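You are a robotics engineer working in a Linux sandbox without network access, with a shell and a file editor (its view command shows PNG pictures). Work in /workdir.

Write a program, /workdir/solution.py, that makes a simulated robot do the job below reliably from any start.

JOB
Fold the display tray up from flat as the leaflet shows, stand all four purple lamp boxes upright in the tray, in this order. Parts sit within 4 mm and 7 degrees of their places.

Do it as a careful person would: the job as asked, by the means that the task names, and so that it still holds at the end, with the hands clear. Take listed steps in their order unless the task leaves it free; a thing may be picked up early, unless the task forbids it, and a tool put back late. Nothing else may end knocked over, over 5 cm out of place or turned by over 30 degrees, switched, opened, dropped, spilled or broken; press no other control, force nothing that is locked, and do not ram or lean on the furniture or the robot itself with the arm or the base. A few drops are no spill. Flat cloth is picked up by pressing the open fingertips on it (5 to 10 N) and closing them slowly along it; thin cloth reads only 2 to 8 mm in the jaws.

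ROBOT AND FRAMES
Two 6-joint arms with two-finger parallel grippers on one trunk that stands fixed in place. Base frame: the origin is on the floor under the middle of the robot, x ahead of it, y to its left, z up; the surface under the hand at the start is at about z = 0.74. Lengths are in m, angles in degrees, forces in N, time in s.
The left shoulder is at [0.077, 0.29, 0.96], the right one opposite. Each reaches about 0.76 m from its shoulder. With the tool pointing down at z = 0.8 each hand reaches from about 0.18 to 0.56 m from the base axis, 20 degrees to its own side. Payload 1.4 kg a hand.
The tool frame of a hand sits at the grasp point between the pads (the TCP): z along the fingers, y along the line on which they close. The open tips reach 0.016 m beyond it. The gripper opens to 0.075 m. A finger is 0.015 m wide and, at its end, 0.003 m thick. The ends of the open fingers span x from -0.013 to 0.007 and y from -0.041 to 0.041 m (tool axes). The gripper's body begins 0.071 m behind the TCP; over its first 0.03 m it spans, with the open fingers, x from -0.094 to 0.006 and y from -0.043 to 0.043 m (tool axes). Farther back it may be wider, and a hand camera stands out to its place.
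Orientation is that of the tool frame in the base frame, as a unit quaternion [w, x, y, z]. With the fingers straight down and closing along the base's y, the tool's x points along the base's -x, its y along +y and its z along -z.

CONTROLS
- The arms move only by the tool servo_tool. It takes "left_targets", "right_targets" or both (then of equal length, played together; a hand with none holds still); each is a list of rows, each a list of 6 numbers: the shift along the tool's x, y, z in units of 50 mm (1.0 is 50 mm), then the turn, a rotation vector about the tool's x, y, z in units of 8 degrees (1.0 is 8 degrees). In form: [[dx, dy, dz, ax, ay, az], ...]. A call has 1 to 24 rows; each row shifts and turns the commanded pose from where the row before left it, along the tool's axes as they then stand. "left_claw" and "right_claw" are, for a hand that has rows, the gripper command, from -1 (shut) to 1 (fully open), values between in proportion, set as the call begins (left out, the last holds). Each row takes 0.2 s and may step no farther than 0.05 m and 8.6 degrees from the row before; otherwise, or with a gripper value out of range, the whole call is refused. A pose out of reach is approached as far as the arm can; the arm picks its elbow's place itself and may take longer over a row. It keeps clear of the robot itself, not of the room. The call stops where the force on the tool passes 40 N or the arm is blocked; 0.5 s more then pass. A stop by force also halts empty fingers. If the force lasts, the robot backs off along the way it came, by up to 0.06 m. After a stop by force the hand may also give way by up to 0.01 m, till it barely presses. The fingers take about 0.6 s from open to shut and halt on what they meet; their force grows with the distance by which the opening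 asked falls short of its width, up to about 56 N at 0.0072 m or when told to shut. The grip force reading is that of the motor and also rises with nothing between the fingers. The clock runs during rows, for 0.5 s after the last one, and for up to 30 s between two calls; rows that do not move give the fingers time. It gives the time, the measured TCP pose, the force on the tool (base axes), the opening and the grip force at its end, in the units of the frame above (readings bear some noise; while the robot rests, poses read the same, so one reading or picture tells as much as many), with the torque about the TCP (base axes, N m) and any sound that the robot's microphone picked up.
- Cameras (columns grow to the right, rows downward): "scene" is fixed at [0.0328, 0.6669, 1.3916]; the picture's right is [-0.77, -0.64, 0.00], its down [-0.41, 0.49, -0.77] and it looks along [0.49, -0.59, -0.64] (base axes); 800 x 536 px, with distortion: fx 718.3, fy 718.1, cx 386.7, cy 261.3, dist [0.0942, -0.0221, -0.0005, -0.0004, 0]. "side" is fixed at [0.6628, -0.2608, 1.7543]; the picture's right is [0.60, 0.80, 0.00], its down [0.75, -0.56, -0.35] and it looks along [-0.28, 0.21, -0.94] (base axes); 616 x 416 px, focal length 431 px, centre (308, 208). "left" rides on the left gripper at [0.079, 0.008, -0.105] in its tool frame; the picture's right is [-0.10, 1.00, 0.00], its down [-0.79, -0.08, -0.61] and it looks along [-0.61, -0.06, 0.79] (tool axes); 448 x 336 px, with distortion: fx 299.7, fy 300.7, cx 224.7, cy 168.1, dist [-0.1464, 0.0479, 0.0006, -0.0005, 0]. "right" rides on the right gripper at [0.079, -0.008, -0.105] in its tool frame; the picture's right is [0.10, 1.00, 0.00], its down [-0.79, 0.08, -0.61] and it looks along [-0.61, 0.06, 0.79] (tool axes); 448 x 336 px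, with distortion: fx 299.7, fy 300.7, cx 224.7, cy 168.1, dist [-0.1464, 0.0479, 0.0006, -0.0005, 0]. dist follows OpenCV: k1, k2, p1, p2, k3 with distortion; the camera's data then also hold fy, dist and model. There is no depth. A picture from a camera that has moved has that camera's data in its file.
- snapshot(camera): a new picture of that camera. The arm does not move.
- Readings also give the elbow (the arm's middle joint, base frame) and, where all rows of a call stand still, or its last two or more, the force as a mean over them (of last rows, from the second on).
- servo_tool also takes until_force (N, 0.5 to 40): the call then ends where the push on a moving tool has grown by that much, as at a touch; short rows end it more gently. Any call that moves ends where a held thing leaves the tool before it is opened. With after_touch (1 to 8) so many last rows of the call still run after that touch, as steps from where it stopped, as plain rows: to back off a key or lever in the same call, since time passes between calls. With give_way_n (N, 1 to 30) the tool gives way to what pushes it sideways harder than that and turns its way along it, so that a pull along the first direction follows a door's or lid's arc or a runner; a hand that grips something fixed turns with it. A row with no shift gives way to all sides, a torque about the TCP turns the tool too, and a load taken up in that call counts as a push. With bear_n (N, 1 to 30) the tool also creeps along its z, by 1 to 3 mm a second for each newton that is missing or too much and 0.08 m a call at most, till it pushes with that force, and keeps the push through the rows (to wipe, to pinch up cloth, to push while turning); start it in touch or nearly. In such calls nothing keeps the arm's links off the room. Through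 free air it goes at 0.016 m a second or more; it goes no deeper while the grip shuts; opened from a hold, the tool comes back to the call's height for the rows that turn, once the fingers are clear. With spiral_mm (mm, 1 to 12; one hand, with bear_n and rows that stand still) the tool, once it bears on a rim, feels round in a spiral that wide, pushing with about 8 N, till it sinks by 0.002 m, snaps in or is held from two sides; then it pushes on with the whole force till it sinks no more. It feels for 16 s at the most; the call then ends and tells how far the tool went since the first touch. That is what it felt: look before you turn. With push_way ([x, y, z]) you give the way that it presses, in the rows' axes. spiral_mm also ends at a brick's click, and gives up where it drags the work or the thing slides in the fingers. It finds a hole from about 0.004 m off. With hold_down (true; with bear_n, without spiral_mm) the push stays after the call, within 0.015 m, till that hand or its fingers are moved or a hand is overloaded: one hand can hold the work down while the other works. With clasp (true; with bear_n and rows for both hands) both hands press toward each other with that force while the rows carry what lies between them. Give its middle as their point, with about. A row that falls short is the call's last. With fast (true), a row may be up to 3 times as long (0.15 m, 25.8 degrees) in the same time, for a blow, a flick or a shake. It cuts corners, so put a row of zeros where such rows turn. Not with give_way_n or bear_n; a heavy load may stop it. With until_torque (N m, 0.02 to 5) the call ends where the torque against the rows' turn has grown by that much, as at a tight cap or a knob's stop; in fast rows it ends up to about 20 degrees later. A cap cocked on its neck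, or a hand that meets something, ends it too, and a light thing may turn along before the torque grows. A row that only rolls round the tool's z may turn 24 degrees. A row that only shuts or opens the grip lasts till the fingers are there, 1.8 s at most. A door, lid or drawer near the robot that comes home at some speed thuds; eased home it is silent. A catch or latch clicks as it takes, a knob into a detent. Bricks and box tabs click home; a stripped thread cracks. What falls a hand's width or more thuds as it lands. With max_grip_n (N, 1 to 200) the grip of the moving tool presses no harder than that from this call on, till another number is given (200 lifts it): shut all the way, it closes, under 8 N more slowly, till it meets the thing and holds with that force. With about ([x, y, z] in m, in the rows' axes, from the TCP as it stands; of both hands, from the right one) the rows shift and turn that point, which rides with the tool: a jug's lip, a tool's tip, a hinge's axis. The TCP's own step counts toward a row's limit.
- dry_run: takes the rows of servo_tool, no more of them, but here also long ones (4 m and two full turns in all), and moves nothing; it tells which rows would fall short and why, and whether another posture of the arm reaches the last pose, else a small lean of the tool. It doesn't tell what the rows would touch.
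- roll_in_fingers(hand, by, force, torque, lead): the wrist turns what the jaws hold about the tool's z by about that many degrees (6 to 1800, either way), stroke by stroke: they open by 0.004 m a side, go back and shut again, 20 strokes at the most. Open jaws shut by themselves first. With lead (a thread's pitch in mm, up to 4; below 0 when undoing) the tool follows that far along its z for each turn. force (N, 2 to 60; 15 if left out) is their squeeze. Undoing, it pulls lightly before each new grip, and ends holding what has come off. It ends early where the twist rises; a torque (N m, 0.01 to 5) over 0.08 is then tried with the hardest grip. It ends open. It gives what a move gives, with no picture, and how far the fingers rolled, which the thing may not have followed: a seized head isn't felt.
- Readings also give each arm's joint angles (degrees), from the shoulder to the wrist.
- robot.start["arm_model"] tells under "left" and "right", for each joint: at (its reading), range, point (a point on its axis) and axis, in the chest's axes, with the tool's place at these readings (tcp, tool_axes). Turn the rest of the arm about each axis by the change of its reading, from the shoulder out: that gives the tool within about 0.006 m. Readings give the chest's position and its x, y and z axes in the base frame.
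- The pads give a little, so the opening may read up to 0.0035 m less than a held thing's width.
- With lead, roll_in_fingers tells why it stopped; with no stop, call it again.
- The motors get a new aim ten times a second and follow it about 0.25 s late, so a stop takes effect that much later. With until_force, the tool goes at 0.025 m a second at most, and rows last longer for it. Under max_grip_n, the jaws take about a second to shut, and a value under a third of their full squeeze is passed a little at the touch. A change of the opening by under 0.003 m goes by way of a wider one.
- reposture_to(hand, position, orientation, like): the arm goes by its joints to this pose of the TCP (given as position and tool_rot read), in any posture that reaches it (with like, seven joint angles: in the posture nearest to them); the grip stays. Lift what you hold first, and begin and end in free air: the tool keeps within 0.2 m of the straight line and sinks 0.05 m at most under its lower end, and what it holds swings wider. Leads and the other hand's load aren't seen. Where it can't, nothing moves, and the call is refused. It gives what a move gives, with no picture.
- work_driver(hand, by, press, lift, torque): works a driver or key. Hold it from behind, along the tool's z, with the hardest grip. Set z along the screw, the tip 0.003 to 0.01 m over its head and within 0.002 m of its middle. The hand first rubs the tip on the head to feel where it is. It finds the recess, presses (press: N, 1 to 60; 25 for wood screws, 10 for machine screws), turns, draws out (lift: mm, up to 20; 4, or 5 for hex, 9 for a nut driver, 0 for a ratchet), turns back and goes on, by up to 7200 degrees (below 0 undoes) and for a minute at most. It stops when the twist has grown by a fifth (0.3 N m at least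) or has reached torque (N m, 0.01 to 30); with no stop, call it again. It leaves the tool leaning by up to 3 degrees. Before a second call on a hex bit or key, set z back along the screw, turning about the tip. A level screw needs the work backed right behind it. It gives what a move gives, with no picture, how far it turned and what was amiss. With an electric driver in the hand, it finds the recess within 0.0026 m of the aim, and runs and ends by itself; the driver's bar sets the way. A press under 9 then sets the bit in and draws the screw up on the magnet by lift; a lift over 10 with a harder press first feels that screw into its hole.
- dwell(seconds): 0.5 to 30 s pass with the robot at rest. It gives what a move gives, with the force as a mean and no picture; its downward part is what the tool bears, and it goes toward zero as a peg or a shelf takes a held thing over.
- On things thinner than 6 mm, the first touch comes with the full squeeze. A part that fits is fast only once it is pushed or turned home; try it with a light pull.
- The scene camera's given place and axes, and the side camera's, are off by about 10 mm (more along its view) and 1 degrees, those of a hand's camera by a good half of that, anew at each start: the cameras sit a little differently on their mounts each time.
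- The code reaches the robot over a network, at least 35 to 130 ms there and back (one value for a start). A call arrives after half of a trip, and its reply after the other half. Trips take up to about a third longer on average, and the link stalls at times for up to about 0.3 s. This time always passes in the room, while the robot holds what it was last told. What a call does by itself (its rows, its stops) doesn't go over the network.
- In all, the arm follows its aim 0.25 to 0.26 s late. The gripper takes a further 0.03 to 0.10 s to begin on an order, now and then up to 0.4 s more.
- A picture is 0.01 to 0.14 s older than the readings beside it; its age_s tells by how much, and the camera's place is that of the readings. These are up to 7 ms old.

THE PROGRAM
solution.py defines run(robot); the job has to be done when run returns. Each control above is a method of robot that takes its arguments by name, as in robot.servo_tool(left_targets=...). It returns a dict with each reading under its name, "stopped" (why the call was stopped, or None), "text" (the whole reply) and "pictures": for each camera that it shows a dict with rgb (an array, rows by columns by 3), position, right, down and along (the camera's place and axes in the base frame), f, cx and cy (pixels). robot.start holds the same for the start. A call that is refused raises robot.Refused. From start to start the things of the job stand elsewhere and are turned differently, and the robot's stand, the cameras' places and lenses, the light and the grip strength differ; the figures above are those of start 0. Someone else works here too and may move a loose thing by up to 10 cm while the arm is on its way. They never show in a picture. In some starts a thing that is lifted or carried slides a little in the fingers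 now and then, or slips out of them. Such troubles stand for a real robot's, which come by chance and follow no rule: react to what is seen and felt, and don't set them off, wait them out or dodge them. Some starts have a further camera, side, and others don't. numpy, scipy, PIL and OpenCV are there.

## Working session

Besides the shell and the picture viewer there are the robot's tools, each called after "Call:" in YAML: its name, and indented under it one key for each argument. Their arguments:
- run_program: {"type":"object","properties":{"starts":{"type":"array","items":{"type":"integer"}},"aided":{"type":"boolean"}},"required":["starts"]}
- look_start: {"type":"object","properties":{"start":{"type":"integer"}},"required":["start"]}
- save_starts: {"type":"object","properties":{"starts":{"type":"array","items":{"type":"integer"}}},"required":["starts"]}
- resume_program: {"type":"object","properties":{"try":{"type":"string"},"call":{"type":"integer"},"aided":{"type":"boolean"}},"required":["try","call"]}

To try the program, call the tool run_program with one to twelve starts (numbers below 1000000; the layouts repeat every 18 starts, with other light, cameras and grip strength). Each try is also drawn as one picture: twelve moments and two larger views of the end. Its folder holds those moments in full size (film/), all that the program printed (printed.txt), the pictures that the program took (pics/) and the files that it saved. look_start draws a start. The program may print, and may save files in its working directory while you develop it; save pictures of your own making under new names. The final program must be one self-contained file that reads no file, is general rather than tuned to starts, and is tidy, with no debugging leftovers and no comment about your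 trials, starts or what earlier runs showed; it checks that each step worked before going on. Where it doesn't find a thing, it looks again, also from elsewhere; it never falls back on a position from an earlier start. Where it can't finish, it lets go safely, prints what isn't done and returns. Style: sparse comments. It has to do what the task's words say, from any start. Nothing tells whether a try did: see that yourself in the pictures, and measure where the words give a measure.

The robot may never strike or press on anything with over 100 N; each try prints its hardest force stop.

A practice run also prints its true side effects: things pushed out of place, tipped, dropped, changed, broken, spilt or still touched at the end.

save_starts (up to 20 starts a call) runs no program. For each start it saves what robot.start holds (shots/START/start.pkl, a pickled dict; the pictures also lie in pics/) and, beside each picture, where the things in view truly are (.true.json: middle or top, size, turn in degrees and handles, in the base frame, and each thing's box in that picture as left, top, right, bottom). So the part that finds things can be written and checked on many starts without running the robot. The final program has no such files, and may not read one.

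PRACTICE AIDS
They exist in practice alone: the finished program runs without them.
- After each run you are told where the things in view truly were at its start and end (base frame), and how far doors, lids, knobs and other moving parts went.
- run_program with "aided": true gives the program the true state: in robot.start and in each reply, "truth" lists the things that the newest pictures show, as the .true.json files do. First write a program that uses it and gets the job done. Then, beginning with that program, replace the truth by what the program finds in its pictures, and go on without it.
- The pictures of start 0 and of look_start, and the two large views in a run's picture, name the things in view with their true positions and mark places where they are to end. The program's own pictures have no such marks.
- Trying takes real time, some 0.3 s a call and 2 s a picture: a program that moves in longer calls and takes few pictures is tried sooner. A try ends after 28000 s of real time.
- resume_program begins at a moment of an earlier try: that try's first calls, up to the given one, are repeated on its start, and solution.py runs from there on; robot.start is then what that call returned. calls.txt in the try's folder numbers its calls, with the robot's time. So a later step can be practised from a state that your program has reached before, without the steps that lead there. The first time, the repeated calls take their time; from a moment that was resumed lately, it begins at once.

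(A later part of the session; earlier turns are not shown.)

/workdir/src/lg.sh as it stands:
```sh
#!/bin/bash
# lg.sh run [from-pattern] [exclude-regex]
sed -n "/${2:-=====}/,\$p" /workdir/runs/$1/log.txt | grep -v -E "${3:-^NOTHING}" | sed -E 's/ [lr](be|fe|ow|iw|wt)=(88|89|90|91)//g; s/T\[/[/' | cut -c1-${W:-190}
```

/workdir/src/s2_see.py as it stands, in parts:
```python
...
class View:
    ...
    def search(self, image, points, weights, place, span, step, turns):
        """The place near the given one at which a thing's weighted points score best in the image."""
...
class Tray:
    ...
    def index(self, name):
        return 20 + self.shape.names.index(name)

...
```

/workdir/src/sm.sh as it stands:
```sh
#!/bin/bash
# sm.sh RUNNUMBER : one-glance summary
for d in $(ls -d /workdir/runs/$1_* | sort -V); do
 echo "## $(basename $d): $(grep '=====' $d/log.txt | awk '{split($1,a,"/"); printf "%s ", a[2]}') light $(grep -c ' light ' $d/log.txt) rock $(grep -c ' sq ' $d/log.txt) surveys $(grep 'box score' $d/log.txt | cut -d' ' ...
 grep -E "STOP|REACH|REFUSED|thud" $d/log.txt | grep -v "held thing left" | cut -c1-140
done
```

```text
truly, at the end (base frame, m): display tray middle [0.393, -0.037, 0.741], turned -83.0 degrees; purple lamp box middle [0.57, 0.249, 0.788], turned 84.0 degrees; purple lamp box middle [0.563, 0.357, 0.788], turned -173.0 degrees; purple lamp box middle [0.538, -0.425, 0.788], turned -104.0 degrees; purple lamp box middle [0.536, -0.336, 0.788], turned -127.0 degrees; display tray right front ear middle [0.357, -0.185, 0.765], turned to -1.0 degrees (shut 90.0, open 0.0); display tray right inner wall middle [0.42, -0.247, 0.742], turned to 0.4 degrees (shut 90.0, open 0.0); display tray right wall top middle [0.416, -0.218, 0.742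], turned to -0.5 degrees (shut 90.0, open 0.0); display tray left inner wall middle [0.367, 0.173, 0.742], turned to -0.1 degrees (shut 90.0, open 0.0); display tray right outer wall middle [0.412, -0.188, 0.742], turned to 0.1 degrees (shut 90.0, open 0.0); display tray left wall top middle [0.37, 0.144, 0.742], turned to 0.1 degrees (shut 90.0, open 0.0); display tray left front ear middle [0.322, 0.098, 0.765], turned to -1.0 degrees (shut 90.0, open 0.0); display tray right back ear middle [0.464, -0.171, 0.765], turned to -1.3 degrees (shut 90.0, open 0.0); display tray left outer wall middle [0.374, 0.114, 0.742], turned to 0.2 degrees (shut 90.0, open 0.0); display tray left back ear middle [0.428, 0.111, 0.765], turned to -1.2 degrees (shut 90.0, open 0.0); display tray front wall middle [0.339, -0.044, 0.767], turned to 73.3 degrees (shut 90.0, open 0.0)
truly, parts that move: display tray right outer wall turns from 90 (shut) to 0 (open) degrees: 0 at the start, 0 to 0.3 on the way, 0.1 at the end; display tray left wall top turns from 90 (shut) to 0 (open) degrees: -0 at the start, -0 to 0.3 on the way, 0.1 at the end; display tray right wall top turns from 90 (shut) to 0 (open) degrees: -0 at the start, -0.7 to -0 on the way, -0.5 at the end; display tray left outer wall turns from 90 (shut) to 0 (open) degrees: 0 at the start, 0 to 1.5 on the way, 0.2 at the end; display tray right back ear turns from 90 (shut) to 0 (open) degrees: 0 at the start, -2.4 to 0.2 on the way, -1.3 at the end; display tray left inner wall turns from 90 (shut) to 0 (open) degrees: -0 at the start, -0.1 to -0 on the way, -0.1 at the end; display tray left front ear turns from 90 (shut) to 0 (open) degrees: 0 at the start, -5.3 to 0.2 on the way, -1 at the end; display tray right inner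 wall turns from 90 (shut) to 0 (open) degrees: -0 at the start, -0 to 0.7 on the way, 0.4 at the end
Stopped while raising the back wall: the wall can't be gripped. Not done: raising the back wall, turning in the ears, locking the end walls, squaring the walls, standing the boxes in the tray.

start 17: the program ran to its end; ended at 865 s after 482 calls; force stops 0; side effects: none; picture: runs/051_start17/film.png
truly, at the start (base frame, m): display tray middle [0.376, -0.001, 0.741], turned -93.0 degrees; purple lamp box middle [0.528, 0.413, 0.788], turned 162.0 degrees; purple lamp box middle [0.399, 0.424, 0.788], turned 149.0 degrees; purple lamp box middle [0.563, -0.213, 0.788], turned -125.0 degrees; purple lamp box middle [0.601, -0.044, 0.788], turned 166.0 degrees; display tray left inner wall middle [0.388, 0.21, 0.741], turned to -0.0 degrees (shut 90.0, open 0.0); display tray left wall top middle [0.386, 0.181, 0.741], turned to -0.0 degrees (shut 90.0, open 0.0); display tray left front ear middle [0.313, 0.145, 0.741], turned to 0.0 degrees (shut 90.0, open 0.0); display tray left outer wall middle [0.385, 0.152, 0.741], turned to 0.0 degrees (shut 90.0, open 0.0); display tray left back ear middle [0.455, 0.138, 0.741], turned to 0.0 degrees (shut 90.0, open 0.0); display tray front wall middle [0.303, 0.003, 0.741], turned to -0.0 degrees (shut 90.0, open 0.0); display tray right inner wall middle [0.365, -0.212, 0.741], turned to -0.0 degrees (shut 90.0, open 0.0); display tray back wall middle [0.449, -0.005, 0.741], turned to -0.0 degrees (shut 90.0, open 0.0); display tray right wall top middle [0.366, -0.183, 0.741], turned to -0.0 degrees (shut 90.0, open 0.0); display tray right outer wall middle [0.368, -0.153, 0.741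], turned to 0.0 degrees (shut 90.0, open 0.0); display tray right front ear middle [0.297, -0.139, 0.741], turned to 0.0 degrees (shut 90.0, open 0.0)
truly, at the end (base frame, m): display tray middle [0.355, -0.007, 0.741], turned -89.0 degrees; purple lamp box middle [0.356, 0.08, 0.791], turned 90.0 degrees; purple lamp box middle [0.355, 0.023, 0.791], turned 91.0 degrees; purple lamp box middle [0.358, -0.042, 0.791], turned 1.0 degrees; purple lamp box middle [0.355, -0.096, 0.791], turned -179.0 degrees; display tray right wall top middle [0.357, -0.13, 0.795], turned to 89.5 degrees (shut 90.0, open 0.0); display tray right front ear middle [0.331, -0.13, 0.766], turned to 89.4 degrees (shut 90.0, open 0.0); display tray right outer wall middle [0.357, -0.133, 0.768], turned to 89.5 degrees (shut 90.0, open 0.0); display tray left wall top middle [0.353, 0.116, 0.795], turned to 88.9 degrees (shut 90.0, open 0.0); display tray right inner wall middle [0.357, -0.126, 0.769], turned to 89.7 degrees (shut 90.0, open 0.0); display tray right back ear middle [0.383, -0.129, 0.766], turned to 89.4 degrees (shut 90.0, open 0.0); display tray left front ear middle [0.327, 0.115, 0.766], turned to 89.4 degrees (shut 90.0, open 0.0); display tray left outer wall middle [0.353, 0.119, 0.768], turned to 89.5 degrees (shut 90.0, open 0.0); display tray left inner wall middle [0.353, 0.112, 0.769], turned to 90.3 degrees (shut 90.0, open 0.0); display tray left back ear middle [0.379, 0.116, 0.766], turned to 89.4 degrees (shut 90.0, open 0.0); display tray front wall middle [0.309, -0.008, 0.768], turned to 91.4 degrees (shut 90.0, open 0.0)
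truly, parts that move: display tray left inner wall turns from 90 (shut) to 0 (open) degrees: -0 at the start, -0 to 111.6 on the way, 90.3 at the end; display tray left wall top turns from 90 (shut) to 0 (open) degrees: -0 at the start, -0 to 89.1 on the way, 88.9 at the end; display tray left front ear turns from 90 (shut) to 0 (open) degrees: 0 at the start, -3.6 to 137.5 on the way, 89.4 at the end; display tray left outer wall turns from 90 (shut) to 0 (open) degrees: 0 at the start, 0 to 90.5 on the way, 89.5 at the end; display tray left back ear turns from 90 (shut) to 0 (open) degrees: 0 at the start, -1.6 to 130.2 on the way, 89.4 at the end; display tray front wall turns from 90 (shut) to 0 (open) degrees: -0 at the start, -0 to 137.5 on the way, 91.4 at the end; display tray right inner wall turns from 90 (shut) to 0 (open) degrees: -0 at the start, -0 to 111.1 on the way, 89.7 at the end; display tray back wall turns from 90 (shut) to 0 (open) degrees: -0 at the start, -0 to 135.3 on the way, 91.4 at the end
```

```bash
cd /workdir/src; ./sm.sh 051; W=150 ./lg.sh 051_start8 "locking the end" "fit" | head -75
```

```text
## 051_start8: 0 18 101 374 477 652 764  light 14 rock 9 surveys 1 takes 3 | Stopped while locking the end walls: a tab didn't click. Not done: locking the end walls, squaring the walls, standing the boxes in the tray.
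418/765   STOP stopped in row 1 (left hand): the force on the tool passed its limit at 40 N (the readings are from after the stop); the comm
## 051_start9: 0 17 109 238 347 525 624 662 867  light 2 rock 4 surveys 1 takes 9 | 
122/194   STOP stopped in row 3 (left hand): the force on the tool passed its limit at 40 N (the readings are from after the stop); the comm
## 051_start10: 0 18 127 224 313 490 617 656 1302  light 8 rock 2 surveys 1 takes 6 | Stopped while standing the boxes in the tray: only 0 of the four are in. Not done: standing the boxes in the tray.
388/708 REFUSED reposture left [ 0.181 -0.078  0.872]
402/725   STOP stopped (left hand): the arm was blocked (hand on the robot's body); the commanded pose is now the measured one
461/783 REFUSED reposture left [ 0.181 -0.078  0.872]
480/801   STOP stopped (left hand): the arm was blocked (hand on the robot's body); the commanded pose is now the measured one
540/861   STOP stopped (left hand): the arm was blocked (hand on the robot's body); the commanded pose is now the measured one
553/871 REFUSED reposture right [ 0.189 -0.079  0.876]
649/964 REFUSED reposture left [ 0.18  -0.079  0.872]
684/1002 REFUSED reposture left [ 0.181 -0.079  0.872]
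722/1042   STOP stopped (left hand): the arm was blocked (hand on the robot's body); the commanded pose is now the measured one
797/1116 REFUSED reposture left [ 0.181 -0.078  0.872]
815/1133 REFUSED reposture left [ 0.178 -0.077  0.872]
877/1194   STOP stopped (left hand): the arm was blocked (hand on the robot's body); the commanded pose is now the measured one
## 051_start11: 0 18 120 234 343 521 626 665 817  light 3 rock 3 surveys 1 takes 8 | 
## 051_start12: 0 18 108 228 340 518 628 667 865  light 3 rock 3 surveys 2 takes 7 | 
## 051_start13: 0 18 102 213 347 526 704 744 979  light 18 rock 3 surveys 2 takes 8 | 
136/245   STOP stopped (left hand): the force on the tool passed its limit at 40 N (the readings are from after the stop); the commanded pos
## 051_start14: 0 17 103 245 353 527 655 692 841  light 9 rock 4 surveys 1 takes 7 | 
106/174   STOP stopped in row 1 (left hand): the force on the tool passed its limit at 40 N (the readings are from after the stop); the comm
## 051_start15: 0 19 77 204 336 512 619  light 14 rock 4 surveys 1 takes 2 | Stopped while locking the end walls: a tab didn't click. Not done: locking the end walls, squaring the walls, standing the boxes in the tray.
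330/620   STOP stopped in row 1 (left hand): the force on the tool passed its limit at 40 N (the readings are from after the stop); the comm
## 051_start16: 0 18 102 215 327  light 0 rock 3 surveys 1 takes 3 | Stopped while raising the back wall: the wall can't be gripped. Not done: raising the back wall, turning in the ears, locking the end walls, squaring 
152/263   STOP stopped in row 2 (left hand): the force on the tool passed its limit at 40 N (the readings are from after the stop); the comm
161/294   STOP stopped (left hand): the force on the tool passed its limit at 40 N (the readings are from after the stop); the commanded pos
## 051_start17: 0 20 118 246 335 513 644 683 857  light 10 rock 3 surveys 2 takes 7 | 
336/652 ===== locking the end walls | bw=80 fw=83 lbe=80 lfe=83 rbe=79 rfe=86 [0.365, 0.008, 5, 0] [-2.3 -0.1 -0.8 -4.4 -2.4  1.6 -0.   0.1 -0.1] [-3.
341/659 hold l [-48.5  39.2  17.4] F [ -1   0 -19] w 2.0 | bw=80 fw=90 lbe=80 lfe=83 rbe=79 rfe=86 [0.364, 0.008, 6, 0]
346/669 tilt l [-46.2  38.9  33.2] F [-4  2  2] w 2.0 | bw=80 fw=88 lbe=80 lfe=83 low=4 lwt=2 rbe=79 rfe=86 [0.365, 0.01, 6, 7]
348/672 lift r [ -7.5 206.2  41.6] F [-1 -1  2] w 0.0 | bw=80 fw=90 lbe=80 lfe=83 rbe=79 rfe=86 riw=8 row=25 rwt=9 [0.366, 0.011, 6, 0]
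349/674 raise r [ -6.4 162.3  80.6] F [-2  0  0] w 0.0 | bw=79 fw=90 lbe=80 lfe=83 rbe=80 rfe=86 riw=10 row=59 rwt=11 [0.366, 0.011, 6, 0]
351/676 roll r [ -6.  135.6  88.3] F [ 1 -3  0] w 49.8 | bw=78 fw=90 lbe=80 lfe=83 riw=11 rwt=14 [0.366, 0.011, 6, 0]
352/678 roll r [ -6.2 119.5  76.8] F [ 1 -5 -2] w 49.8 | bw=78 fw=90 lbe=80 lfe=83 riw=12 rwt=44 [0.366, 0.011, 6, 0]
353/679 roll r [ -6.  112.2  62.7] F [-5 -1 -2] w 49.8 | bw=78 fw=90 lbe=80 lfe=83 riw=15 rwt=69 [0.366, 0.011, 6, 0]
354/680 roll r [ -6.4 114.2  46.4] F [-1 -1 -4] w 50.0 | bw=78 fw=90 lbe=80 lfe=83 riw=47 rwt=70 [0.366, 0.011, 6, 0]
355/681 tuck r [ -4.3 108.   26.8] F [-3  2 -2] w 34.0 | bw=78 fw=90 lbe=80 lfe=83 riw=73 rwt=68 [0.366, 0.011, 6, 0]
356/682 tuck r [ -5.  115.   17.8] F [ 5 -1 -4] w 24.0 | bw=78 fw=90 lbe=80 lfe=83 riw=96 rwt=66 [0.366, 0.011, 6, 0]
358/685 clamp r [ -6.1 119.4  17.3] F [-2  1  0] w 8.5 | bw=78 fw=90 lbe=80 lfe=83 riw=112 rwt=68 [0.366, 0.011, 6, 0]
360/688 light r [ -6.8 119.5  25.6] F [0 0 0] w 9.0 9.5 | bw=78 fw=91 lbe=80 lfe=83 riw=116 rwt=64 [0.366, 0.011, 6, 1]
361/689 drag r [ -5.7 119.9  20.6] F [  1  -1 -16] w 9.0 20 9.8 | bw=78 fw=90 lbe=80 lfe=83 riw=116 rwt=64 [0.366, 0.011, 6, 0]
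362/690 drag r [ -4.9 120.9   7.4] F [  1   0 -16] w 9.0 27 10.2 | bw=78 fw=90 lbe=80 lfe=83 riw=112 rwt=68 [0.366, 0.011, 6, 0]
365/693 light r [ -7.6 119.4  25.4] F [0 0 1] w 8.5 32.9 | bw=78 fw=92 lbe=80 lfe=83 riw=119 rwt=61 [0.366, 0.011, 6, 2]
367/696 light r [ -7.  119.5  28.1] F [0 0 0] w 8.5 23.6 | bw=78 fw=91 lbe=80 lfe=83 riw=119 rwt=61 [0.366, 0.011, 6, 2]
368/698 drag r [ -5.7 119.9  23.5] F [  0   0 -18] w 8.5 20 22.8 | bw=78 fw=90 lbe=80 lfe=83 riw=119 rwt=61 [0.366, 0.011, 6, 0]
369/698 drag r [ -5.9 120.1  22.5] F [  3   0 -24] w 8.5 27 23.2 | bw=78 fw=90 lbe=80 lfe=83 riw=118 rwt=61 [0.366, 0.011, 6, 0]
370/699 drag r [ -7.2 120.5  20.6] F [  0   0 -30] w 8.5 33 22.8 | bw=78 fw=90 lbe=80 lfe=83 riw=118 rwt=62 [0.366, 0.011, 6, 0]
373/704 light r [ -5.9 119.5  27.4] F [0 0 0] w 9.0 6.9 | bw=78 fw=90 lbe=80 lfe=83 riw=119 rwt=61 [0.366, 0.011, 6, 1]
374/705 drag r [ -4.3 120.4  17.6] F [  0   0 -14] w 9.2 20 8.2 | bw=78 fw=90 lbe=80 lfe=83 riw=114 rwt=66 [0.366, 0.011, 6, 0]
375/706 drag r [ -4.1 121.    4.9] F [ -1   1 -14] w 9.0 27 7.5 | bw=78 fw=90 lbe=80 lfe=83 riw=111 rwt=69 [0.366, 0.011, 6, 0]
378/709 light r [ -6.1 120.   25.1] F [-1  1  3] w 8.5 30.3 | bw=78 fw=92 lbe=80 lfe=83 riw=120 rwt=60 [0.366, 0.011, 6, 2]
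380/713 light r [ -6.4 119.8  26.9] F [1 0 0] w 8.3 37.9 | bw=78 fw=91 lbe=80 lfe=83 riw=119 rwt=60 [0.366, 0.011, 6, 1]
382/716 light r [ -5.8 119.6  28.2] F [0 0 0] w 9.0 7.0 | bw=78 fw=90 lbe=80 lfe=83 riw=119 rwt=61 [0.366, 0.011, 6, 1]
383/717 drag r [ -4.5 120.   14.7] F [  0   1 -13] w 9.2 20 8.8 | bw=78 fw=90 lbe=80 lfe=83 riw=115 rwt=65 [0.366, 0.011, 6, 0]
384/718 drag r [ -3.9 121.    2.1] F [  3   0 -13] w 9.2 27 8.0 | bw=78 fw=90 lbe=80 lfe=83 riw=113 rwt=67 [0.366, 0.011, 6, 0]
387/722 light r [ -6.2 120.2  25.7] F [-1  0  3] w 8.5 34.3 | bw=78 fw=92 lbe=80 lfe=83 riw=120 rwt=60 [0.366, 0.011, 6, 2]
389/725 light r [ -5.9 119.8  28. ] F [0 0 0] w 9.2 3.9 | bw=78 fw=91 lbe=80 lfe=83 riw=120 rwt=59 [0.366, 0.011, 6, 1]
390/726 drag r [ -5.5 119.9  23.9] F [ -1   0 -20] w 8.5 20 32.0 | bw=78 fw=91 lbe=80 lfe=83 riw=119 rwt=60 [0.366, 0.011, 6, 1]
391/727 drag r [ -5.  120.3  22.5] F [  1   0 -24] w 8.5 27 32.2 | bw=78 fw=90 lbe=80 lfe=83 riw=119 rwt=60 [0.366, 0.011, 6, 0]
392/728 drag r [ -6.3 120.9  21.1] F [  1   0 -30] w 8.5 33 32.2 | bw=78 fw=90 lbe=80 lfe=83 riw=119 rwt=61 [0.366, 0.011, 6, 0]
395/732 light r [ -5.5 119.1  28.2] F [-1  0  0] w 8.3 34.4 | bw=78 fw=90 lbe=80 lfe=83 riw=119 rwt=60 [0.366, 0.011, 6, 0]
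397/736 light r [ -5.6 119.4  29.7] F [-1  0  0] w 9.0 9.0 | bw=78 fw=90 lbe=80 lfe=83 riw=119 rwt=61 [0.366, 0.011, 6, 0]
398/737 drag r [ -5.1 120.6  21.2] F [  1  -1 -16] w 9.0 20 10.2 | bw=78 fw=90 lbe=80 lfe=83 riw=114 rwt=66 [0.366, 0.011, 6, 0]
399/738 drag r [ -4.6 120.7   8.1] F [ -1   1 -16] w 9.0 27 10.5 | bw=78 fw=90 lbe=80 lfe=83 riw=112 rwt=68 [0.366, 0.011, 6, 0]
402/742 light r [ -7.  119.9  26.2] F [-2  1  3] w 8.3 34.7 | bw=78 fw=92 lbe=80 lfe=83 riw=120 rwt=59 [0.366, 0.01, 6, 2]
404/745 light r [ -6.9 119.8  28.6] F [0 0 0] w 8.8 10.9 | bw=78 fw=91 lbe=80 lfe=83 riw=119 rwt=61 [0.366, 0.01, 6, 1]
405/747 drag r [ -5.6 120.5  24.4] F [  1   0 -18] w 8.5 20 33.7 | bw=78 fw=90 lbe=80 lfe=83 riw=118 rwt=62 [0.366, 0.01, 6, 0]
406/748 drag r [ -6.1 120.2  23.3] F [ -1   0 -25] w 8.5 27 33.7 | bw=78 fw=90 lbe=80 lfe=83 riw=118 rwt=62 [0.366, 0.01, 6, 0]
407/749 drag r [ -6.6 120.9  21.8] F [  3  -1 -30] w 8.5 33 33.8 | bw=78 fw=90 lbe=80 lfe=83 riw=118 rwt=62 [0.366, 0.01, 6, 0]
410/753 light r [ -5.7 120.5  28.2] F [-1  1  0] w 8.3 36.1 | bw=78 fw=90 lbe=80 lfe=83 riw=119 rwt=61 [0.366, 0.01, 6, 0]
412/755 off r [ -7.5 118.6  96.5] F [ 2 -1  2] w 40.3 | bw=78 fw=90 lbe=80 lfe=83 rbe=79 rfe=86 riw=72 row=52 rwt=38 [0.366, 0.01, 6, 0]
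413/758   EXTRA right hand out of reach, approached as far as the arm can row 10 (row 10: the arm would meet the other arm; short by 0.001 m and 5.0 d
415/762 seat r [ -1.5 124.3  54.9] F [  0  -1 -25] w 0.0 | bw=78 fw=90 lbe=80 lfe=83 rbe=80 rfe=86 riw=80 row=51 rwt=39 [0.366, 0.01, 6, 0]
417/764 ===== end | bw=78 fw=90 lbe=80 lfe=83 rbe=79 rfe=86 riw=72 row=50 rwt=38 [0.366, 0.01, 6, 0] [-2.3 -0.1 -0.8 -4.3 -2.4  1.6 -0.   0.1 -0.1] [-
418/765   STOP stopped in row 1 (left hand): the force on the tool passed its limit at 40 N (the readings are from after the stop); the commanded pose
```

```bash
cd /workdir/src; cat > ends.py <<'E'
import sys,re,glob
for d in sorted(sum((glob.glob('/workdir/runs/%s_*'%r) for r in sys.argv[1:]),[]),key=lambda s:(s.split('_')[0],int(re.findall(r'\d+',s)[-1]))):
    L=open(d+'/log.txt').read().split('\n'); out=None
    def ang(l,h,flip):
        v=dict(re.findall(r' ([a-z]+)=(-?\d+)',l)); s=h if not flip else {'l':'r','r':'l'}[h]
        return '%s/%s'%(v.get(s+'wt'),v.get(s+'iw'))
    for l in L:
        w=l.split()
        if len(w)<3: continue
        if w[1]=='raise':
            if out: print(out)
            v=dict(re.findall(r' ([a-z]+)=(-?\d+)',l)); h=w[2]; flip=not 30<int(v.get(h+'ow',0))<80; out='%s %s:'%(d.split('/')[-1],h); n=0
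        if w[1] in('tuck','clamp','light','drag','off') and out and w[2]==h:
            p=re.search(r'\[([^\]]*)\]',l).group(1).split(); n+=1
            if n<12 : out+=' %s%s %s'%(w[1][0],('(y%.0f z%.0f w%s)'%(float(p[1]),float(p[2]),re.search(r' w (\S+)',l).group(1))) if w[1]=='clamp' else ('(%.0f)'%float(l.split('|')[0].split()[-1]) if w[1]=='light' else ''),ang(l,h,flip))
        if 'click' in l and out: out+=' CLICK@%d'%n
    if out: print(out)
E
python3 ends.py 050 051
```

```text
050_start2 r: t 77/65 t 77/86 c(y121 z20 w8.7) 69/111 l(37) 69/111 l(7) 70/110 d 77/104 l(4) 75/105 d 77/103 l(31) 75/105 l(8) 74/106 CLICK@10 d 81/100
050_start2 l: t 83/56 t 84/79 c(y121 z20 w9.0) 69/111 l(7) 69/111 d 80/100 CLICK@5 d 82/99 o 80/99
050_start3 r: t 76/65 t 76/86 c(y120 z21 w8.6) 68/112 l(9) 69/111 d 72/108 l(32) 66/114 l(11) 67/112 d 68/112 d 68/112 d 68/112 l(7) 68/112 CLICK@30
050_start3 l: t 83/53 t 83/78 c(y121 z20 w8.6) 68/112 l(32) 70/111 l(23) 69/111 d 69/111 d 70/110 CLICK@7 d 81/99 o 80/99
050_start4 r: t 85/59 t 86/77 c(y119 z21 w8.7) 71/109 l(33) 72/108 l(31) 70/110 l(10) 69/111 CLICK@6 d 81/100 o 80/100
050_start4 l: t 87/52 t 88/73 c(y120 z22 w8.4) 69/111 l(8) 68/112 CLICK@4 d 81/99 o 80/99
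050_start5 r: t 83/58 t 84/78 c(y119 z21 w8.5) 68/112 l(11) 69/111 CLICK@4 d 80/100 o 79/100
050_start5 l: t 84/51 t 85/75 c(y122 z23 w8.5) 69/112 l(9) 69/111 CLICK@4 d 80/100 o 79/100
050_start7 r: t 78/64 t 78/85 c(y120 z18 w8.6) 68/112 l(10) 69/111 d 76/104 CLICK@5 d 80/100 o 79/100
050_start7 l: t 81/60 t 82/82 c(y121 z17 w8.4) 68/112 l(6) 70/110 d 80/100 l(36) 78/102 l(10) 77/103 CLICK@7 d 80/100 o 79/100
051_start8 r: t 68/73 t 66/96 c(y119 z17 w8.5) 68/112 l(10) 64/116 d 64/116 d 68/112 l(33) 61/119 l(24) 61/119 d 61/119 d 61/118 d 62/118
051_start9 r: t 88/52 t 88/75 c(y119 z21 w8.7) 68/112 l(7) 70/110 CLICK@4 d 84/97 o 82/97
051_start9 l: t 89/48 t 88/72 c(y122 z21 w8.7) 68/112 l(6) 69/111 CLICK@4 d 83/97 o 82/97
051_start10 r: t 80/60 t 80/85 c(y122 z19 w8.6) 69/111 l(7) 69/111 d 75/105 l(5) 74/106 d 77/103 l(5) 76/105 d 76/104 l(5) 75/105 d 76/104 CLICK@15
051_start10 l: t 82/58 t 83/81 c(y121 z18 w8.5) 68/112 l(9) 69/111 CLICK@4 d 80/100 o 79/100
051_start11 r: t 83/56 t 84/77 c(y121 z21 w8.7) 70/110 l(8) 70/110 CLICK@4 d 80/101 o 79/100
051_start11 l: t 87/51 t 87/74 c(y121 z21 w8.7) 72/108 l(30) 73/107 l(24) 74/107 d 74/106 CLICK@6 d 80/100 o 79/100
051_start12 r: t 78/63 t 80/82 c(y121 z20 w8.6) 68/112 l(8) 70/110 d 76/104 d 79/101 l(6) 77/103 CLICK@7 d 79/102 o 78/101
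051_start12 l: t 82/59 t 83/78 c(y121 z19 w8.6) 70/110 l(7) 67/113 CLICK@4 d 80/100 o 79/100
051_start13 r: t 74/71 t 78/87 c(y119 z18 w8.7) 70/111 l(6) 68/112 d 71/109 l(36) 67/113 l(9) 68/112 d 69/111 d 69/111 d 69/111 l(8) 67/113 CLICK@29
051_start13 l: t 81/56 t 81/82 c(y122 z20 w8.5) 66/114 l(6) 68/112 d 76/104 l(5) 75/106 d 78/102 l(4) 76/104 d 78/102 l(30) 76/105 l(9) 74/106 CLICK@11
051_start14 r: t 77/63 t 77/85 c(y120 z19 w8.5) 68/112 l(8) 69/111 d 75/105 l(5) 73/107 d 77/103 l(35) 74/106 l(28) 73/107 l(35) 70/110 l(17) 69/111 CLICK@13
051_start14 l: t 82/60 t 82/80 c(y121 z20 w8.5) 67/113 l(36) 68/112 l(7) 69/111 d 80/101 l(5) 78/103 CLICK@7 d 80/101 o 79/100
051_start15 r: t 71/71 t 68/94 c(y121 z18 w8.6) 68/112 l(6) 64/115 d 67/113 l(29) 62/118 l(10) 62/118 d 63/117 d 63/117 d 63/116 l(25) 62/118
051_start17 r: t 77/64 t 77/87 c(y119 z20 w8.6) 69/111 l(12) 69/111 d 72/108 d 77/103 l(39) 74/106 l(31) 74/106 l(31) 74/107 l(31) 73/107 l(30) 72/108 CLICK@14
051_start17 l: t 83/58 t 83/82 c(y121 z21 w8.6) 68/112 l(29) 70/110 l(7) 68/111 CLICK@5 d 81/99 o 80/99
```

```bash
cd /workdir/src; for d in ../runs/050_start{2,3,4,5,7} ../runs/051_start{8,9,10,11,12,13,14,15,17}; do echo "$(basename $d) $(grep -m1 ' tuck ' $d/log.txt | sed -E 's/.*\[(.*)\] F.*\| /[\1] /; s/T\[.*//' )"; done; W=150 ./lg.sh 051_start8 "raising the back" "drag|land|rock|close" | sed -n '1,/locking/p' | cut -c1-130 | grep -E "held|=====|hold|released" 
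```

```text
050_start2 [ -2.9 110.4  26.2] bw=89 fw=80 lbe=90 lfe=90 liw=65 low=90 lwt=77 rbe=94 rfe=86 
050_start3 [ -3.2 108.7  27.3] bw=79 fw=89 lbe=84 lfe=87 rbe=90 rfe=90 riw=65 row=90 rwt=76 
050_start4 [ -2.8 109.5  26.6] bw=81 fw=90 lbe=93 lfe=93 rbe=90 rfe=90 riw=59 row=90 rwt=85 
050_start5 [ -3.8 108.4  26.4] bw=90 fw=81 lbe=90 lfe=90 liw=58 low=90 lwt=83 rbe=86 rfe=85 
050_start7 [ -4.1 108.8  26.6] bw=80 fw=90 lbe=85 lfe=85 rbe=90 rfe=90 riw=64 row=90 rwt=78 
051_start8 [ -4.3 108.   26.8] bw=78 fw=90 lbe=80 lfe=83 rbe=90 rfe=90 riw=73 row=90 rwt=68 
051_start9 [ -2.9 108.2  27.9] bw=89 fw=82 lbe=90 lfe=90 liw=52 low=90 lwt=88 rbe=86 rfe=87 
051_start10 [ -3.5 110.1  26.6] bw=80 fw=89 lbe=82 lfe=85 rbe=90 rfe=90 riw=60 row=90 rwt=80 
051_start11 [ -3.7 109.8  28.4] bw=81 fw=89 lbe=86 lfe=90 rbe=90 rfe=90 riw=56 row=90 rwt=83 
051_start12 [ -2.2 109.7  26.9] bw=80 fw=90 lbe=84 lfe=84 rbe=90 rfe=90 riw=63 row=90 rwt=78 
051_start13 [ -2.2 109.1  25.2] bw=79 fw=90 lbe=86 lfe=86 rbe=89 rfe=89 riw=71 row=90 rwt=74 
051_start14 [ -3.  108.3  28.1] bw=80 fw=90 lbe=83 lfe=86 rbe=90 rfe=90 riw=63 row=90 rwt=77 
051_start15 [ -4.  109.6  26.6] bw=78 fw=89 lbe=82 lfe=86 rbe=90 rfe=90 riw=71 row=90 rwt=71 
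051_start17 [ -4.7 107.8  28.4] bw=79 fw=90 lbe=77 lfe=82 rbe=90 rfe=90 riw=64 row=90 rwt=77 
212/374 ===== raising the back wall | fw=82 [0.428, 0.017, 24, 0] [-2.2 -0.2 -0.4 -4.4 -2.8  1.6 -0.1  0.1 -0.1] [-3.1  0.2 -0.2  
216/380 hold l [-46.   36.   21.3] F [ 2 -3 -1] w 2.0 | fw=89 [0.428, 0.016, 24, 1]
220/385 released l [-48.2  67.5 116.5] F [-2  2  1] w 45.0 | fw=82 [0.398, 0.016, 3, 0]
240/421 held l [59.6 86.4 40.3] F [  1   0 -13] w 11.8 lean 36.7 | bw=61 fw=82 [0.385, 0.013, 5, 0]
250/438 held l [18.7 87.5 20.4] F [  2   1 -10] w 2.0 lean 42.4 | bw=133 fw=82 [0.373, 0.01, 5, 0]
259/471 held l [30.1 92.2 26.1] F [  1  -2 -21] w 2.0 lean 50.9 | bw=134 fw=81 lbe=-2 [0.372, 0.009, 4, 7]
264/477 ===== turning in the ears | bw=80 fw=81 [0.37, 0.01, 4, 0] [-2.2 -0.3 -0.4 -4.5 -2.4  1.7 -0.1  0.1 -0.1] [-3.1  0.2 -0.2 
270/488 hold r [43.4 37.8 11.4] F [ -2   1 -16] w 2.0 | bw=90 fw=81 [0.369, 0.01, 4, 0]
275/511 ear held l [ 30.  110.6  27.3] F [ 2 -1  0] w 0.0 | bw=90 fw=81 lbe=136 [0.369, 0.01, 4, 0]
282/522 released r [ 42.9  66.  111.9] F [-4  2  1] w 45.2 | bw=80 fw=81 lbe=81 [0.369, 0.009, 4, 0]
287/529 hold r [-50.   35.2  16. ] F [  0   1 -17] w 2.0 | bw=80 fw=89 lbe=80 [0.368, 0.01, 4, 0]
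292/552 ear held l [-29.7 113.4  25.1] F [ 0 -2 -2] w 0.0 | bw=80 fw=89 lbe=80 lfe=140 [0.367, 0.01, 4, 0]
299/564 released r [-50.1  65.8 115.9] F [1 0 3] w 45.0 | bw=80 fw=83 lbe=80 lfe=83 [0.368, 0.009, 4, 0]
305/574 hold l [44.3 40.6 14.9] F [  0   0 -21] w 2.0 | bw=90 fw=82 lbe=80 lfe=83 [0.367, 0.009, 5, 0]
312/600 ear held r [ 28.8 110.4  25.5] F [ 2 -1  1] w 0.0 | bw=90 fw=82 lbe=80 lfe=83 rbe=133 [0.367, 0.009, 5, 0]
319/611 released l [ 44.2  66.1 112.2] F [-2  3  1] w 44.7 | bw=80 fw=82 lbe=80 lfe=83 rbe=79 [0.366, 0.008, 5, 0]
324/618 hold l [-47.6  39.4  18.5] F [ -1  -1 -19] w 2.0 | bw=80 fw=90 lbe=80 lfe=83 rbe=79 [0.365, 0.008, 5, 0]
329/641 ear held r [-29.8 109.9  23.7] F [-1 -1 -2] w 0.0 | bw=80 fw=90 lbe=80 lfe=83 rbe=79 rfe=145 [0.365, 0.008, 5, 0]
336/652 released l [-46.8  67.  117.5] F [2 0 2] w 45.0 | bw=80 fw=83 lbe=80 lfe=83 rbe=79 rfe=86 [0.365, 0.008, 5, 0]
336/652 ===== locking the end walls | bw=80 fw=83 lbe=80 lfe=83 rbe=79 rfe=86 [0.365, 0.008, 5, 0] [-2.3 -0.1 -0.8 -4.4 -2.4  1.6 
```

```bash
cd /workdir/src; W=150 ./lg.sh 051_start16 "raising the back" "drag" | cut -c1-150 | head -50; for s in 9 13 14; do grep -B4 -A2 "limit at 40" ../runs/051_start$s/log.txt | cut -c1-130; echo; done
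```

```text
121/215 ===== raising the back wall | fw=83 [0.398, -0.005, 18, 0] [ 1.1  0.4 -0.3  3.   0.6  1.7  0.3 -0.4 -0.1] [ 1.2 -0.2 -0.3 -0.8  1.1  0.3  0.5 
123/217 fit l sur 0 hits 183 sh 0.99 fw=84 [0.394 0.005 19.6] | fw=83 [0.398, -0.005, 18, 0]
125/221 hold l [-49.5  35.7  18.7] F [ 2 -2 -1] w 2.0 | fw=89 [0.397, -0.006, 18, 0]
129/227 released l [-49.1  66.2 114.8] F [ 3 -2  2] w 44.9 | fw=83 [0.377, -0.01, -2, 0]
131/229 fit l sur 0 hits 183 sh 0.99 fw=84 [0.373 -0.000 0.3] | fw=83 [0.377, -0.01, -2, 0]
134/234 land l [65.4 91.5 -1.7] F [ -2   1 -22] w 74.7 lean -2.6 | fw=83 [0.377, -0.01, -2, 0]
137/242 sq l [63.3 91.2 -1.6] F [  0  -1 -21] w 68.0 cmd -2.2 lean -3.1 | fw=83 [0.378, -0.01, -2, 0]
138/242 rock l [63.5 90.7  0.2] F [ -1   1 -26] w 67.9 10 [3] | bw=5 fw=83 [0.378, -0.01, -2, 0]
139/243 rock l [62.5 90.5  2.2] F [ -3   2 -25] w 67.3 15 [3, 7] | bw=10 fw=83 [0.378, -0.01, -2, 0]
140/244 rock l [58.6 90.7  7.6] F [ -5   1 -22] w 64.5 21 [7, 13, 19] | bw=26 fw=83 [0.378, -0.01, -2, 0]
141/246 rock l [56.8 90.1 11.5] F [ -6   2 -19] w 56.6 21 [26, 32] | bw=39 fw=83 [0.377, -0.01, -2, 0]
142/249 rocked l [40.7 92.4 -1.7] F [ -2   1 -17] w 0.0 | bw=14 fw=82 [0.376, -0.011, -1, 3]
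147/255 fit l sur 2 hits 188 sh 0.98 fw=83 bw=13 [0.371 -0.000 0.7] | bw=14 fw=82 [0.375, -0.011, -1, 0]
149/258 land l [71.5 85.3  2.4] F [ 5 -3 -6] w 71.8 | bw=14 fw=82 [0.375, -0.011, -1, 0]
150/260 close l [72.8 84.1 22.8] F [  0   0 -13] w 15.2 | bw=42 fw=82 [0.37, -0.012, -1, 0]
151/262 held l [31.8 84.9 39.3] F [ 13  -2 -24] w 4.7 lean 32.1 | bw=108 fw=82 [0.37, -0.012, -1, 0]
152/263   STOP stopped in row 2 (left hand): the force on the tool passed its limit at 40 N (the readings are from after the stop); the commanded pose
157/269 fit l sur 4 hits 206 sh 0.99 fw=82 bw=60 [0.361 -0.006 5.7] | bw=60 fw=82 [0.364, -0.015, 4, 0]
159/272 close l [47.1 88.3 30.4] F [-2  2 -3] w 2.1 | bw=90 fw=82 [0.366, -0.017, 4, 0]
161/294   STOP stopped (left hand): the force on the tool passed its limit at 40 N (the readings are from after the stop); the commanded pose is now t
161/294 held l [24.  85.7 27.1] F [  4  -3 -23] w 2.1 lean 50.8 | bw=136 fw=73 lbe=-3 rbe=-2 [0.366, -0.019, 4, 4]
166/301 fit l sur 18 hits 208 sh 1.00 fw=74 bw=74 [0.391 -0.026 9.1] | bw=75 fw=73 [0.393, -0.037, 7, 0]
168/303 fit l sur 0 hits 183 sh 0.99 fw=74 bw=74 [0.391 -0.026 9.0] | bw=75 fw=73 [0.393, -0.037, 7, 0]
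172/309 released l [-44.9  57.2 211.5] F [ 2 -1  3] w 45.4 | bw=75 fw=73 [0.393, -0.037, 7, 0]
174/312 fit l sur 0 hits 115 sh 0.63 fw=89 bw=74 [0.391 -0.025 9.0] | bw=75 fw=73 [0.393, -0.037, 7, 0]
178/318 released l [-47.6  57.6 209.3] F [ 1 -1  3] w 44.7 | bw=75 fw=73 [0.393, -0.037, 7, 0]
180/320 fit l sur 0 hits 117 sh 0.64 fw=89 bw=74 [0.392 -0.026 9.0] | bw=75 fw=73 [0.393, -0.037, 7, 0]
184/327 released l [-46.7  55.2 211.9] F [ 2 -1  2] w 44.9 | bw=75 fw=73 [0.393, -0.037, 7, 0]
184/327 ===== end | bw=75 fw=73 [0.393, -0.037, 7, 0] [ 1.1  0.4 -0.3  3.1  0.9  1.8  0.3 -0.4 -0.1] [ 1.2 -0.2 -0.3 -0.8  1.1  0.4  0.5 -0.8  0.1]
113/180 rock l [-71.9  93.4   9.1] F [  4   0 -19] w 57.0 21 [7, 13, 19] | bw=28 T[0.39, -0.013, 20, 0]
114/181 rock l [-69.5  95.   12.4] F [  5  -3 -21] w 49.3 21 [26, 32] | bw=36 T[0.392, -0.013, 20, 0]
115/184 rocked l [-69.4  94.9  12.4] F [  4  -2 -22] w 49.3 | bw=36 T[0.392, -0.013, 20, 0]
120/190 fit l sur 0 hits 193 sh 0.97 fw=18 [0.388 -0.007 21.2] | bw=17 T[0.393, -0.013, 20, 0]
122/194   STOP stopped in row 3 (left hand): the force on the tool passed its limit at 40 N (the readings are from after the stop)
122/194 land l [-74.2  92.1   5.3] F [ 0  1 -1] w 71.9 | bw=17 T[0.393, -0.013, 20, 0]
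123/195 close l [-62.   79.4  30.7] F [  3  -7 -17] w 10.5 | bw=54 T[0.41, -0.017, 21, 0]

132/240 rock l [64.  91.   0.5] F [ -3   1 -24] w 69.9 10 [3] | bw=5 fw=83 T[0.378, -0.007, -1, 0]
133/241 rock l [62.9 90.7  2.6] F [ -2   1 -26] w 69.4 15 [3, 7] | bw=10 fw=83 T[0.378, -0.007, -1, 0]
134/242 rock l [58.7 91.9  7.9] F [ -2   3 -24] w 67.6 21 [7, 13, 19] | bw=25 fw=83 T[0.378, -0.007, -1, 0]
135/243 rock l [55.3 92.6 12.8] F [ -3   1 -22] w 61.3 21 [26, 32] | bw=40 fw=83 T[0.378, -0.007, -1, 0]
136/245   STOP stopped (left hand): the force on the tool passed its limit at 40 N (the readings are from after the stop); the com
136/245 rocked l [71.4 89.4 19.5] F [ -3   1 -20] w 48.8 | bw=15 fw=83 T[0.376, -0.007, -1, 0]
141/254 fit l sur 0 hits 225 sh 0.99 fw=84 bw=15 [0.374 -0.000 -0.0] | bw=15 fw=83 T[0.376, -0.007, -1, 0]

97/160 rock l [-70.6  93.   16.8] F [  5  -1 -24] w 49.3 21 [26, 32] | fw=38 T[0.39, 0.0, 21, 0]
98/164 rocked l [-70.5  92.8  17. ] F [  3  -1 -24] w 49.1 | fw=39 T[0.39, 0.0, 21, 0]
103/169 fit l sur 1 hits 184 sh 0.97 fw=21 [0.387 0.004 20.8] | fw=18 T[0.39, 0.0, 21, 0]
105/173 land l [-74.2  92.3   4.8] F [ -2  -1 -10] w 71.8 | fw=18 T[0.39, 0.0, 21, 0]
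106/174   STOP stopped in row 1 (left hand): the force on the tool passed its limit at 40 N (the readings are from after the stop)
106/174 close l [-71.4  89.2   6.9] F [ -1  -1 -11] w 46.5 | fw=16 T[0.402, -0.001, 21, 10]
107/176 held l [-66.1  92.6  20.8] F [ 2 -1 -6] w 46.2 lean 36.2 | fw=16 low=2 T[0.4, -0.001, 21, 16]
```

```bash
cd /workdir/src; cat > walls.py <<'E'
import sys,re,glob
for d in sorted(sum((glob.glob('/workdir/runs/%s_*'%r) for r in sys.argv[1:]),[]),key=lambda s:(s.split('_')[0],int(re.findall(r'\d+',s)[-1]))):
    L=open(d+'/log.txt').read().split('\n'); out=d.split('/')[-1]; k=None; cur=''
    for l in L:
        w=l.split()
        if len(w)<3: continue
        if w[1]=='=====':
            k={'front':'fw','back':'bw'}.get(w[4]) if w[2]=='raising' else None
            if k: out+=' | '
        if not k: continue
        wd=re.search(r' w (\S+)',l)
        if w[1]=='sq': cur+='B(%s,%s,w%.0f'%(w[w.index('cmd')+1],w[w.index('lean')+1],float(wd.group(1)))
        if w[1]=='rock': cur+=',%.0f'%float(wd.group(1))
        if w[1]=='close': cur+='c(w%.0f'%float(wd.group(1))
        if w[1]=='STOP': cur+='!'
        if w[1]=='fit' and cur:
            m=re.search(k+r'=(-?\d+)',l.split('|')[0]); out+=' '+cur+')>'+(m.group(1) if m else '0'); cur=''
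    print(out)
E
python3 walls.py 050 051
```

```text
050_start2 |  B(-0.5,-1.1,w70,59,33)>2 B(-0.7,-1.2,w66,57,44,20)>3 B(-0.8,-1.1,w66,63,63,56,42)>10 B(-0.6,-1.1,w64,63,63,51,49)>20 c(w14)>60 c(w2)>84 |  B(-1.7,-2.2,w72,71,71,62,26)>8 B(-2.2,-2.4,w74,73,73,64,52)>16 c(w14)>61 c(w2)>81
050_start3 |  B(-0.6,-1.2,w64,64,64,54,0)>8 B(-0.4,-1.3,w65,65,65,55,50)>19 c(w14)>60 c(w2)>84 |  B(-2.3,-3.1,w66,66,66,50,26)>6 B(-2.6,-3.1,w67,66,66,52,50)>15 c(w12)>20 c(w2)>75 c(w2)>79
050_start4 |  B(-1.0,-1.5,w66,64,64,59,41)>7 B(-1.0,-1.6,w65,65,64,60,51)>19 c(w15)>60 c(w2)>84 |  B(-2.2,-2.9,w68,68,68,46,24)>6 B(-2.3,-2.8,w68,68,68,55,49)>15 c(w17)>58 c(w2)>80
050_start5 |  B(-0.9,-1.4,w67,66,66,49,49)>13 c(w22)>60 c(w2)>83 |  B(-2.2,-2.7,w67,67,67,66,54)>16 c(w13)>61 c(w2)>81
050_start7 |  B(-0.9,-1.5,w66,66,66,61,51)>13 c(w18)>59 c(w2)>83 |  B(-2.4,-3.1,w69,69,68,55,23)>7 B(-2.7,-3.1,w65,65,65,56,49)>17 c(w9)>60 c(w2)>80
050_start8 | 
051_start8 |  B(-1.0,-1.4,w70,61,48,24)>0 B(-1.0,-1.5,w70,65,48,24)>2 B(-1.0,-1.4,w70,64,49,23)>2 B(-0.8,-1.3,w71,54,42)>2 B(-0.8,-1.3,w70,65,48,18)>2 B(-0.8,-1.2,w70,56,43)>2 B(-0.9,-1.3,w71,64,49,26)>2 B(-0.8,-1.2,w68,66,66,60,34)>13 c(w22)>59 c(w2)>84 |  B(-2.4,-3.0,w74,74,73,64,38)>13 c(w14)>28 c(w2)>75 c(w2)>80
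051_start9 |  B(-0.6,-1.2,w67,67,67,58,0)>7 B(-0.5,-1.0,w67,67,66,57,49)>18 !c(w10)>59 c(w2)>83 |  B(-2.7,-3.1,w67,67,66,28)>6 B(-2.3,-2.8,w67,66,66,56,48)>13 c(w16)>59 c(w2)>82
051_start10 |  B(-0.8,-1.5,w64,64,64,53,50!)>13 c(w19)>56 c(w2)>84 |  B(-2.3,-2.7,w68,68,67,62,54!)>14 c(w10)>61 c(w2)>79
051_start11 |  B(-0.6,-1.3,w66,66,66,54,50!)>15 c(w23)>60 c(w2)>84 |  B(-2.3,-3.0,w69,69,68,59,38)>8 B(-2.2,-2.8,w67,66,66,54,50)>15 c(w13)>61 c(w2)>80
051_start12 |  B(-0.9,-1.6,w66,66,66,59,43)>10 B(-0.9,-1.5,w70,65,64,57,49)>21 c(w24)>61 c(w2)>84 |  B(-2.1,-2.7,w70,69,69,63,50)>12 c(w18)>43 c(w2)>70 c(w2)>80
051_start13 |  B(-1.1,-1.7,w65,65,65,63,46)>13 c(w20)>59 c(w2)>84 |  B(-2.3,-2.8,w70,70,69,68,61!)>15 c(w0)>15 B(10.1,4.9,w1)>13 c(w12)>60 c(w2)>81
051_start14 |  B(-0.5,-1.3,w66,66,66,56,32)>7 B(-0.8,-1.3,w66,66,66,54,49)>21 !c(w46)>17 c(w17)>59 c(w2)>84 |  B(-2.8,-3.3,w66,66,66,59,25)>6 B(-2.7,-3.1,w68,67,67,49,49)>16 c(w10)>60 c(w2)>79
051_start15 |  B(-0.6,-1.2,w64,64,63,36)>8 B(-0.7,-1.1,w66,66,66,57,49)>21 c(w21)>60 c(w2)>84 |  B(-2.2,-2.9,w69,69,69,56,31)>7 B(-2.3,-2.8,w67,67,67,59,49)>18 c(w15)>11 c(w2)>69 c(w2)>80
051_start16 |  B(-0.8,-1.3,w65,65,64,55,35)>6 B(-0.7,-1.3,w66,66,65,52,49)>19 c(w17)>60 c(w2)>84 |  B(-2.2,-3.1,w68,68,67,64,57)>13 c(w15!)>60 c(w2!)>74
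051_start17 |  B(-0.8,-1.4,w68,67,67,42)>3 B(-1.0,-1.4,w69,65,65,64,41)>13 c(w20)>57 c(w2)>83 |  B(-2.1,-2.6,w73,72,72,67,58)>16 c(w13)>61 c(w2)>80
```

```bash
cd /workdir/src; W=190 ./lg.sh 051_start10 "standing the" "fit|box score" | head -24; grep -E "parked|took" ../runs/051_start10/log.txt | cut -c1-120; ls ../runs/051_start10/pics | sed -n '60,90p' | tr '\n' ' '
```

```text
350/656 ===== standing the boxes in the tray | bw=91 fw=91 [0.38, -0.005, 1, 0] [-0.8  0.  -0.5  0.8  0.9 -0.1 -0.2 -0.6 -0.1] [-1.1  0.2 -0.4  2.3  1.3 -1.1  0.1 -0.1  0. ]
354/660 face 1.00 [  0.194  -0.097 131.976] err [-5.9  0.9] yaw -1 z 0.788 tilt 0
355/660 dry left hand would fall short: row 1, 2, 3 (row 1: the arm would meet the other arm; short by 0.206 m and 5.0 degrees; another posture of the arm reaches the last pose)
355/660 plan left yaw -48 lean 12 (array([0.376, 0.072]), np.float64(-89.7113303956569))
358/667 face 1.00 [  0.196  -0.107 133.476] err [-3.6 -8.8] yaw 0 z 0.788 tilt 0
359/668   EXTRA left hand out of reach, approached as far as the arm can row 1 (row 1: the arm would meet the robot's body; short by 0.013 m and 0.0 degrees)
359/668 down [-10.1  21.7  60.1]
367/680 face 1.00 [  0.195  -0.096 131.976] err [-5.2  1.6] yaw -1 z 0.788 tilt 0
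368/680 dry right hand would fall short: row 2 (row 2: the arm would meet the robot's body; short by 0.045 m and 0.0 degrees; another posture of the arm reaches the last pose)
369/680 dry right hand would fall short: row 2 (row 2: the arm would meet the robot's body; short by 0.061 m and 0.0 degrees; another posture of the arm reaches the last pose)
370/680 dry left hand would fall short: row 1, 2, 3 (row 1: the arm would meet the other arm; short by 0.205 m and 1.0 degrees; another posture of the arm reaches the last pose)
370/680 plan left yaw -48 lean 0 (array([0.376, 0.072]), np.float64(-89.6191603229955))
373/688 face 1.00 [  0.194  -0.103 131.976] err [-5.9 -5.1] yaw -1 z 0.788 tilt 0
374/689   EXTRA left hand out of reach, approached as far as the arm can row 1 (row 1: the arm would meet the robot's body; short by 0.009 m and 0.0 degrees)
374/689 down [ 0.   4.4 59.5]
382/701 face 1.00 [  0.195  -0.097 131.976] err [-5.2  0.9] yaw -1 z 0.788 tilt 0
383/701 dry right hand would fall short: row 2 (row 2: the arm would meet the robot's body; short by 0.046 m and 0.0 degrees; another posture of the arm reaches the last pose)
384/701 dry right hand would fall short: row 2 (row 2: the arm would meet the robot's body; short by 0.06 m and 0.0 degrees; another posture of the arm reaches the last pose)
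385/701 dry right hand would fall short: row 2, 3 (row 2: the arm would meet the robot's body; short by 0.058 m and 0.0 degrees; another posture of the arm reaches the last pose)
386/701 dry left hand would fall short: row 1, 2, 3 (row 1: the arm would meet the other arm; short by 0.192 m and 10.0 degrees; another posture of the arm reaches the last pose)
386/701 plan left yaw -48 lean 25 (array([0.375, 0.072]), np.float64(-89.54823049028593))
388/708   EXTRA left hand out of reach, approached as far as the arm can row 14 (row 14: the arm would meet the robot's body; short by 0.005 m and 0.0 degrees)
388/708 REFUSED reposture left [ 0.181 -0.078  0.872]
389/709   EXTRA left hand out of reach, approached as far as the arm can row 1 (row 1: the arm would meet the robot's body; short by 0.008 m and 0.0 degrees)
25/40 took [250.329 118.931] [ 0.358 -0.459 81.   ] 0.0527 err [-7.9 -2.2] yaw 0 z 0.789 tilt 0
31/49 parked 1.00 [  0.341  -0.502 -36.209] err [-8.8 -2.5] yaw -0 z 0.788 tilt 0
39/61 took [231.327 125.018] [ 0.492  0.236 15.   ] 0.0529 err [-1.  -2.1] yaw -1 z 0.789 tilt 1
45/70 parked 1.00 [ 0.563  0.29  -1.134] err [-1.5 -3. ] yaw -1 z 0.788 tilt 0
54/83 took [250.263 113.852] [ 0.321 -0.348 21.   ] 0.0527 err [-7.8 -1. ] yaw 0 z 0.789 tilt 0
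60/91 parked 1.00 [  0.232  -0.502 -49.514] err [-7.9 -2.7] yaw -1 z 0.788 tilt 0
71/109 took [252.105 111.993] [ 0.252  0.073 30.   ] 0.0527 err [-5.6  3.4] yaw 0 z 0.789 tilt 0
77/117 parked 0.95 [  0.193  -0.094 131.976] err [-6.6  3.9] yaw -1 z 0.788 tilt 0
950/1269 took None [  0.194  -0.103 131.976] 0.0527 err [-5.3 -5.9] yaw -1 z 0.789 tilt 0
957/1281 parked 1.00 [0.406 0.31  0.843] err [-4.1 -1.4] yaw -1 z 0.788 tilt 0
967/1294 took [228.419 133.538] [0.409 0.308 0.843] 0.0527 err [-1.1 -2.8] yaw -1 z 0.789 tilt 0
973/1302 parked 0.90 [0.399 0.306 0.843] err [ 2.  -1.8] yaw -1 z 0.788 tilt 0
093_right.png 097_right.json 097_right.png 1010_left.json 1010_left.png 1013_left.json 1013_left.png 101_left.json 101_left.png 1020_left.json 1020_left.png 1023_left.json 1023_left.png 1025_left.json 1025_left.png 1027_left.json 1027_left.png 1030_left.json 1030_left.png 1036_left.json 1036_left.png 111_left.json 111_left.png 130_left.json 130_left.png 140_left.json 140_left.png 151_left.json 151_left.png 153_left.json 153_left.png 
```

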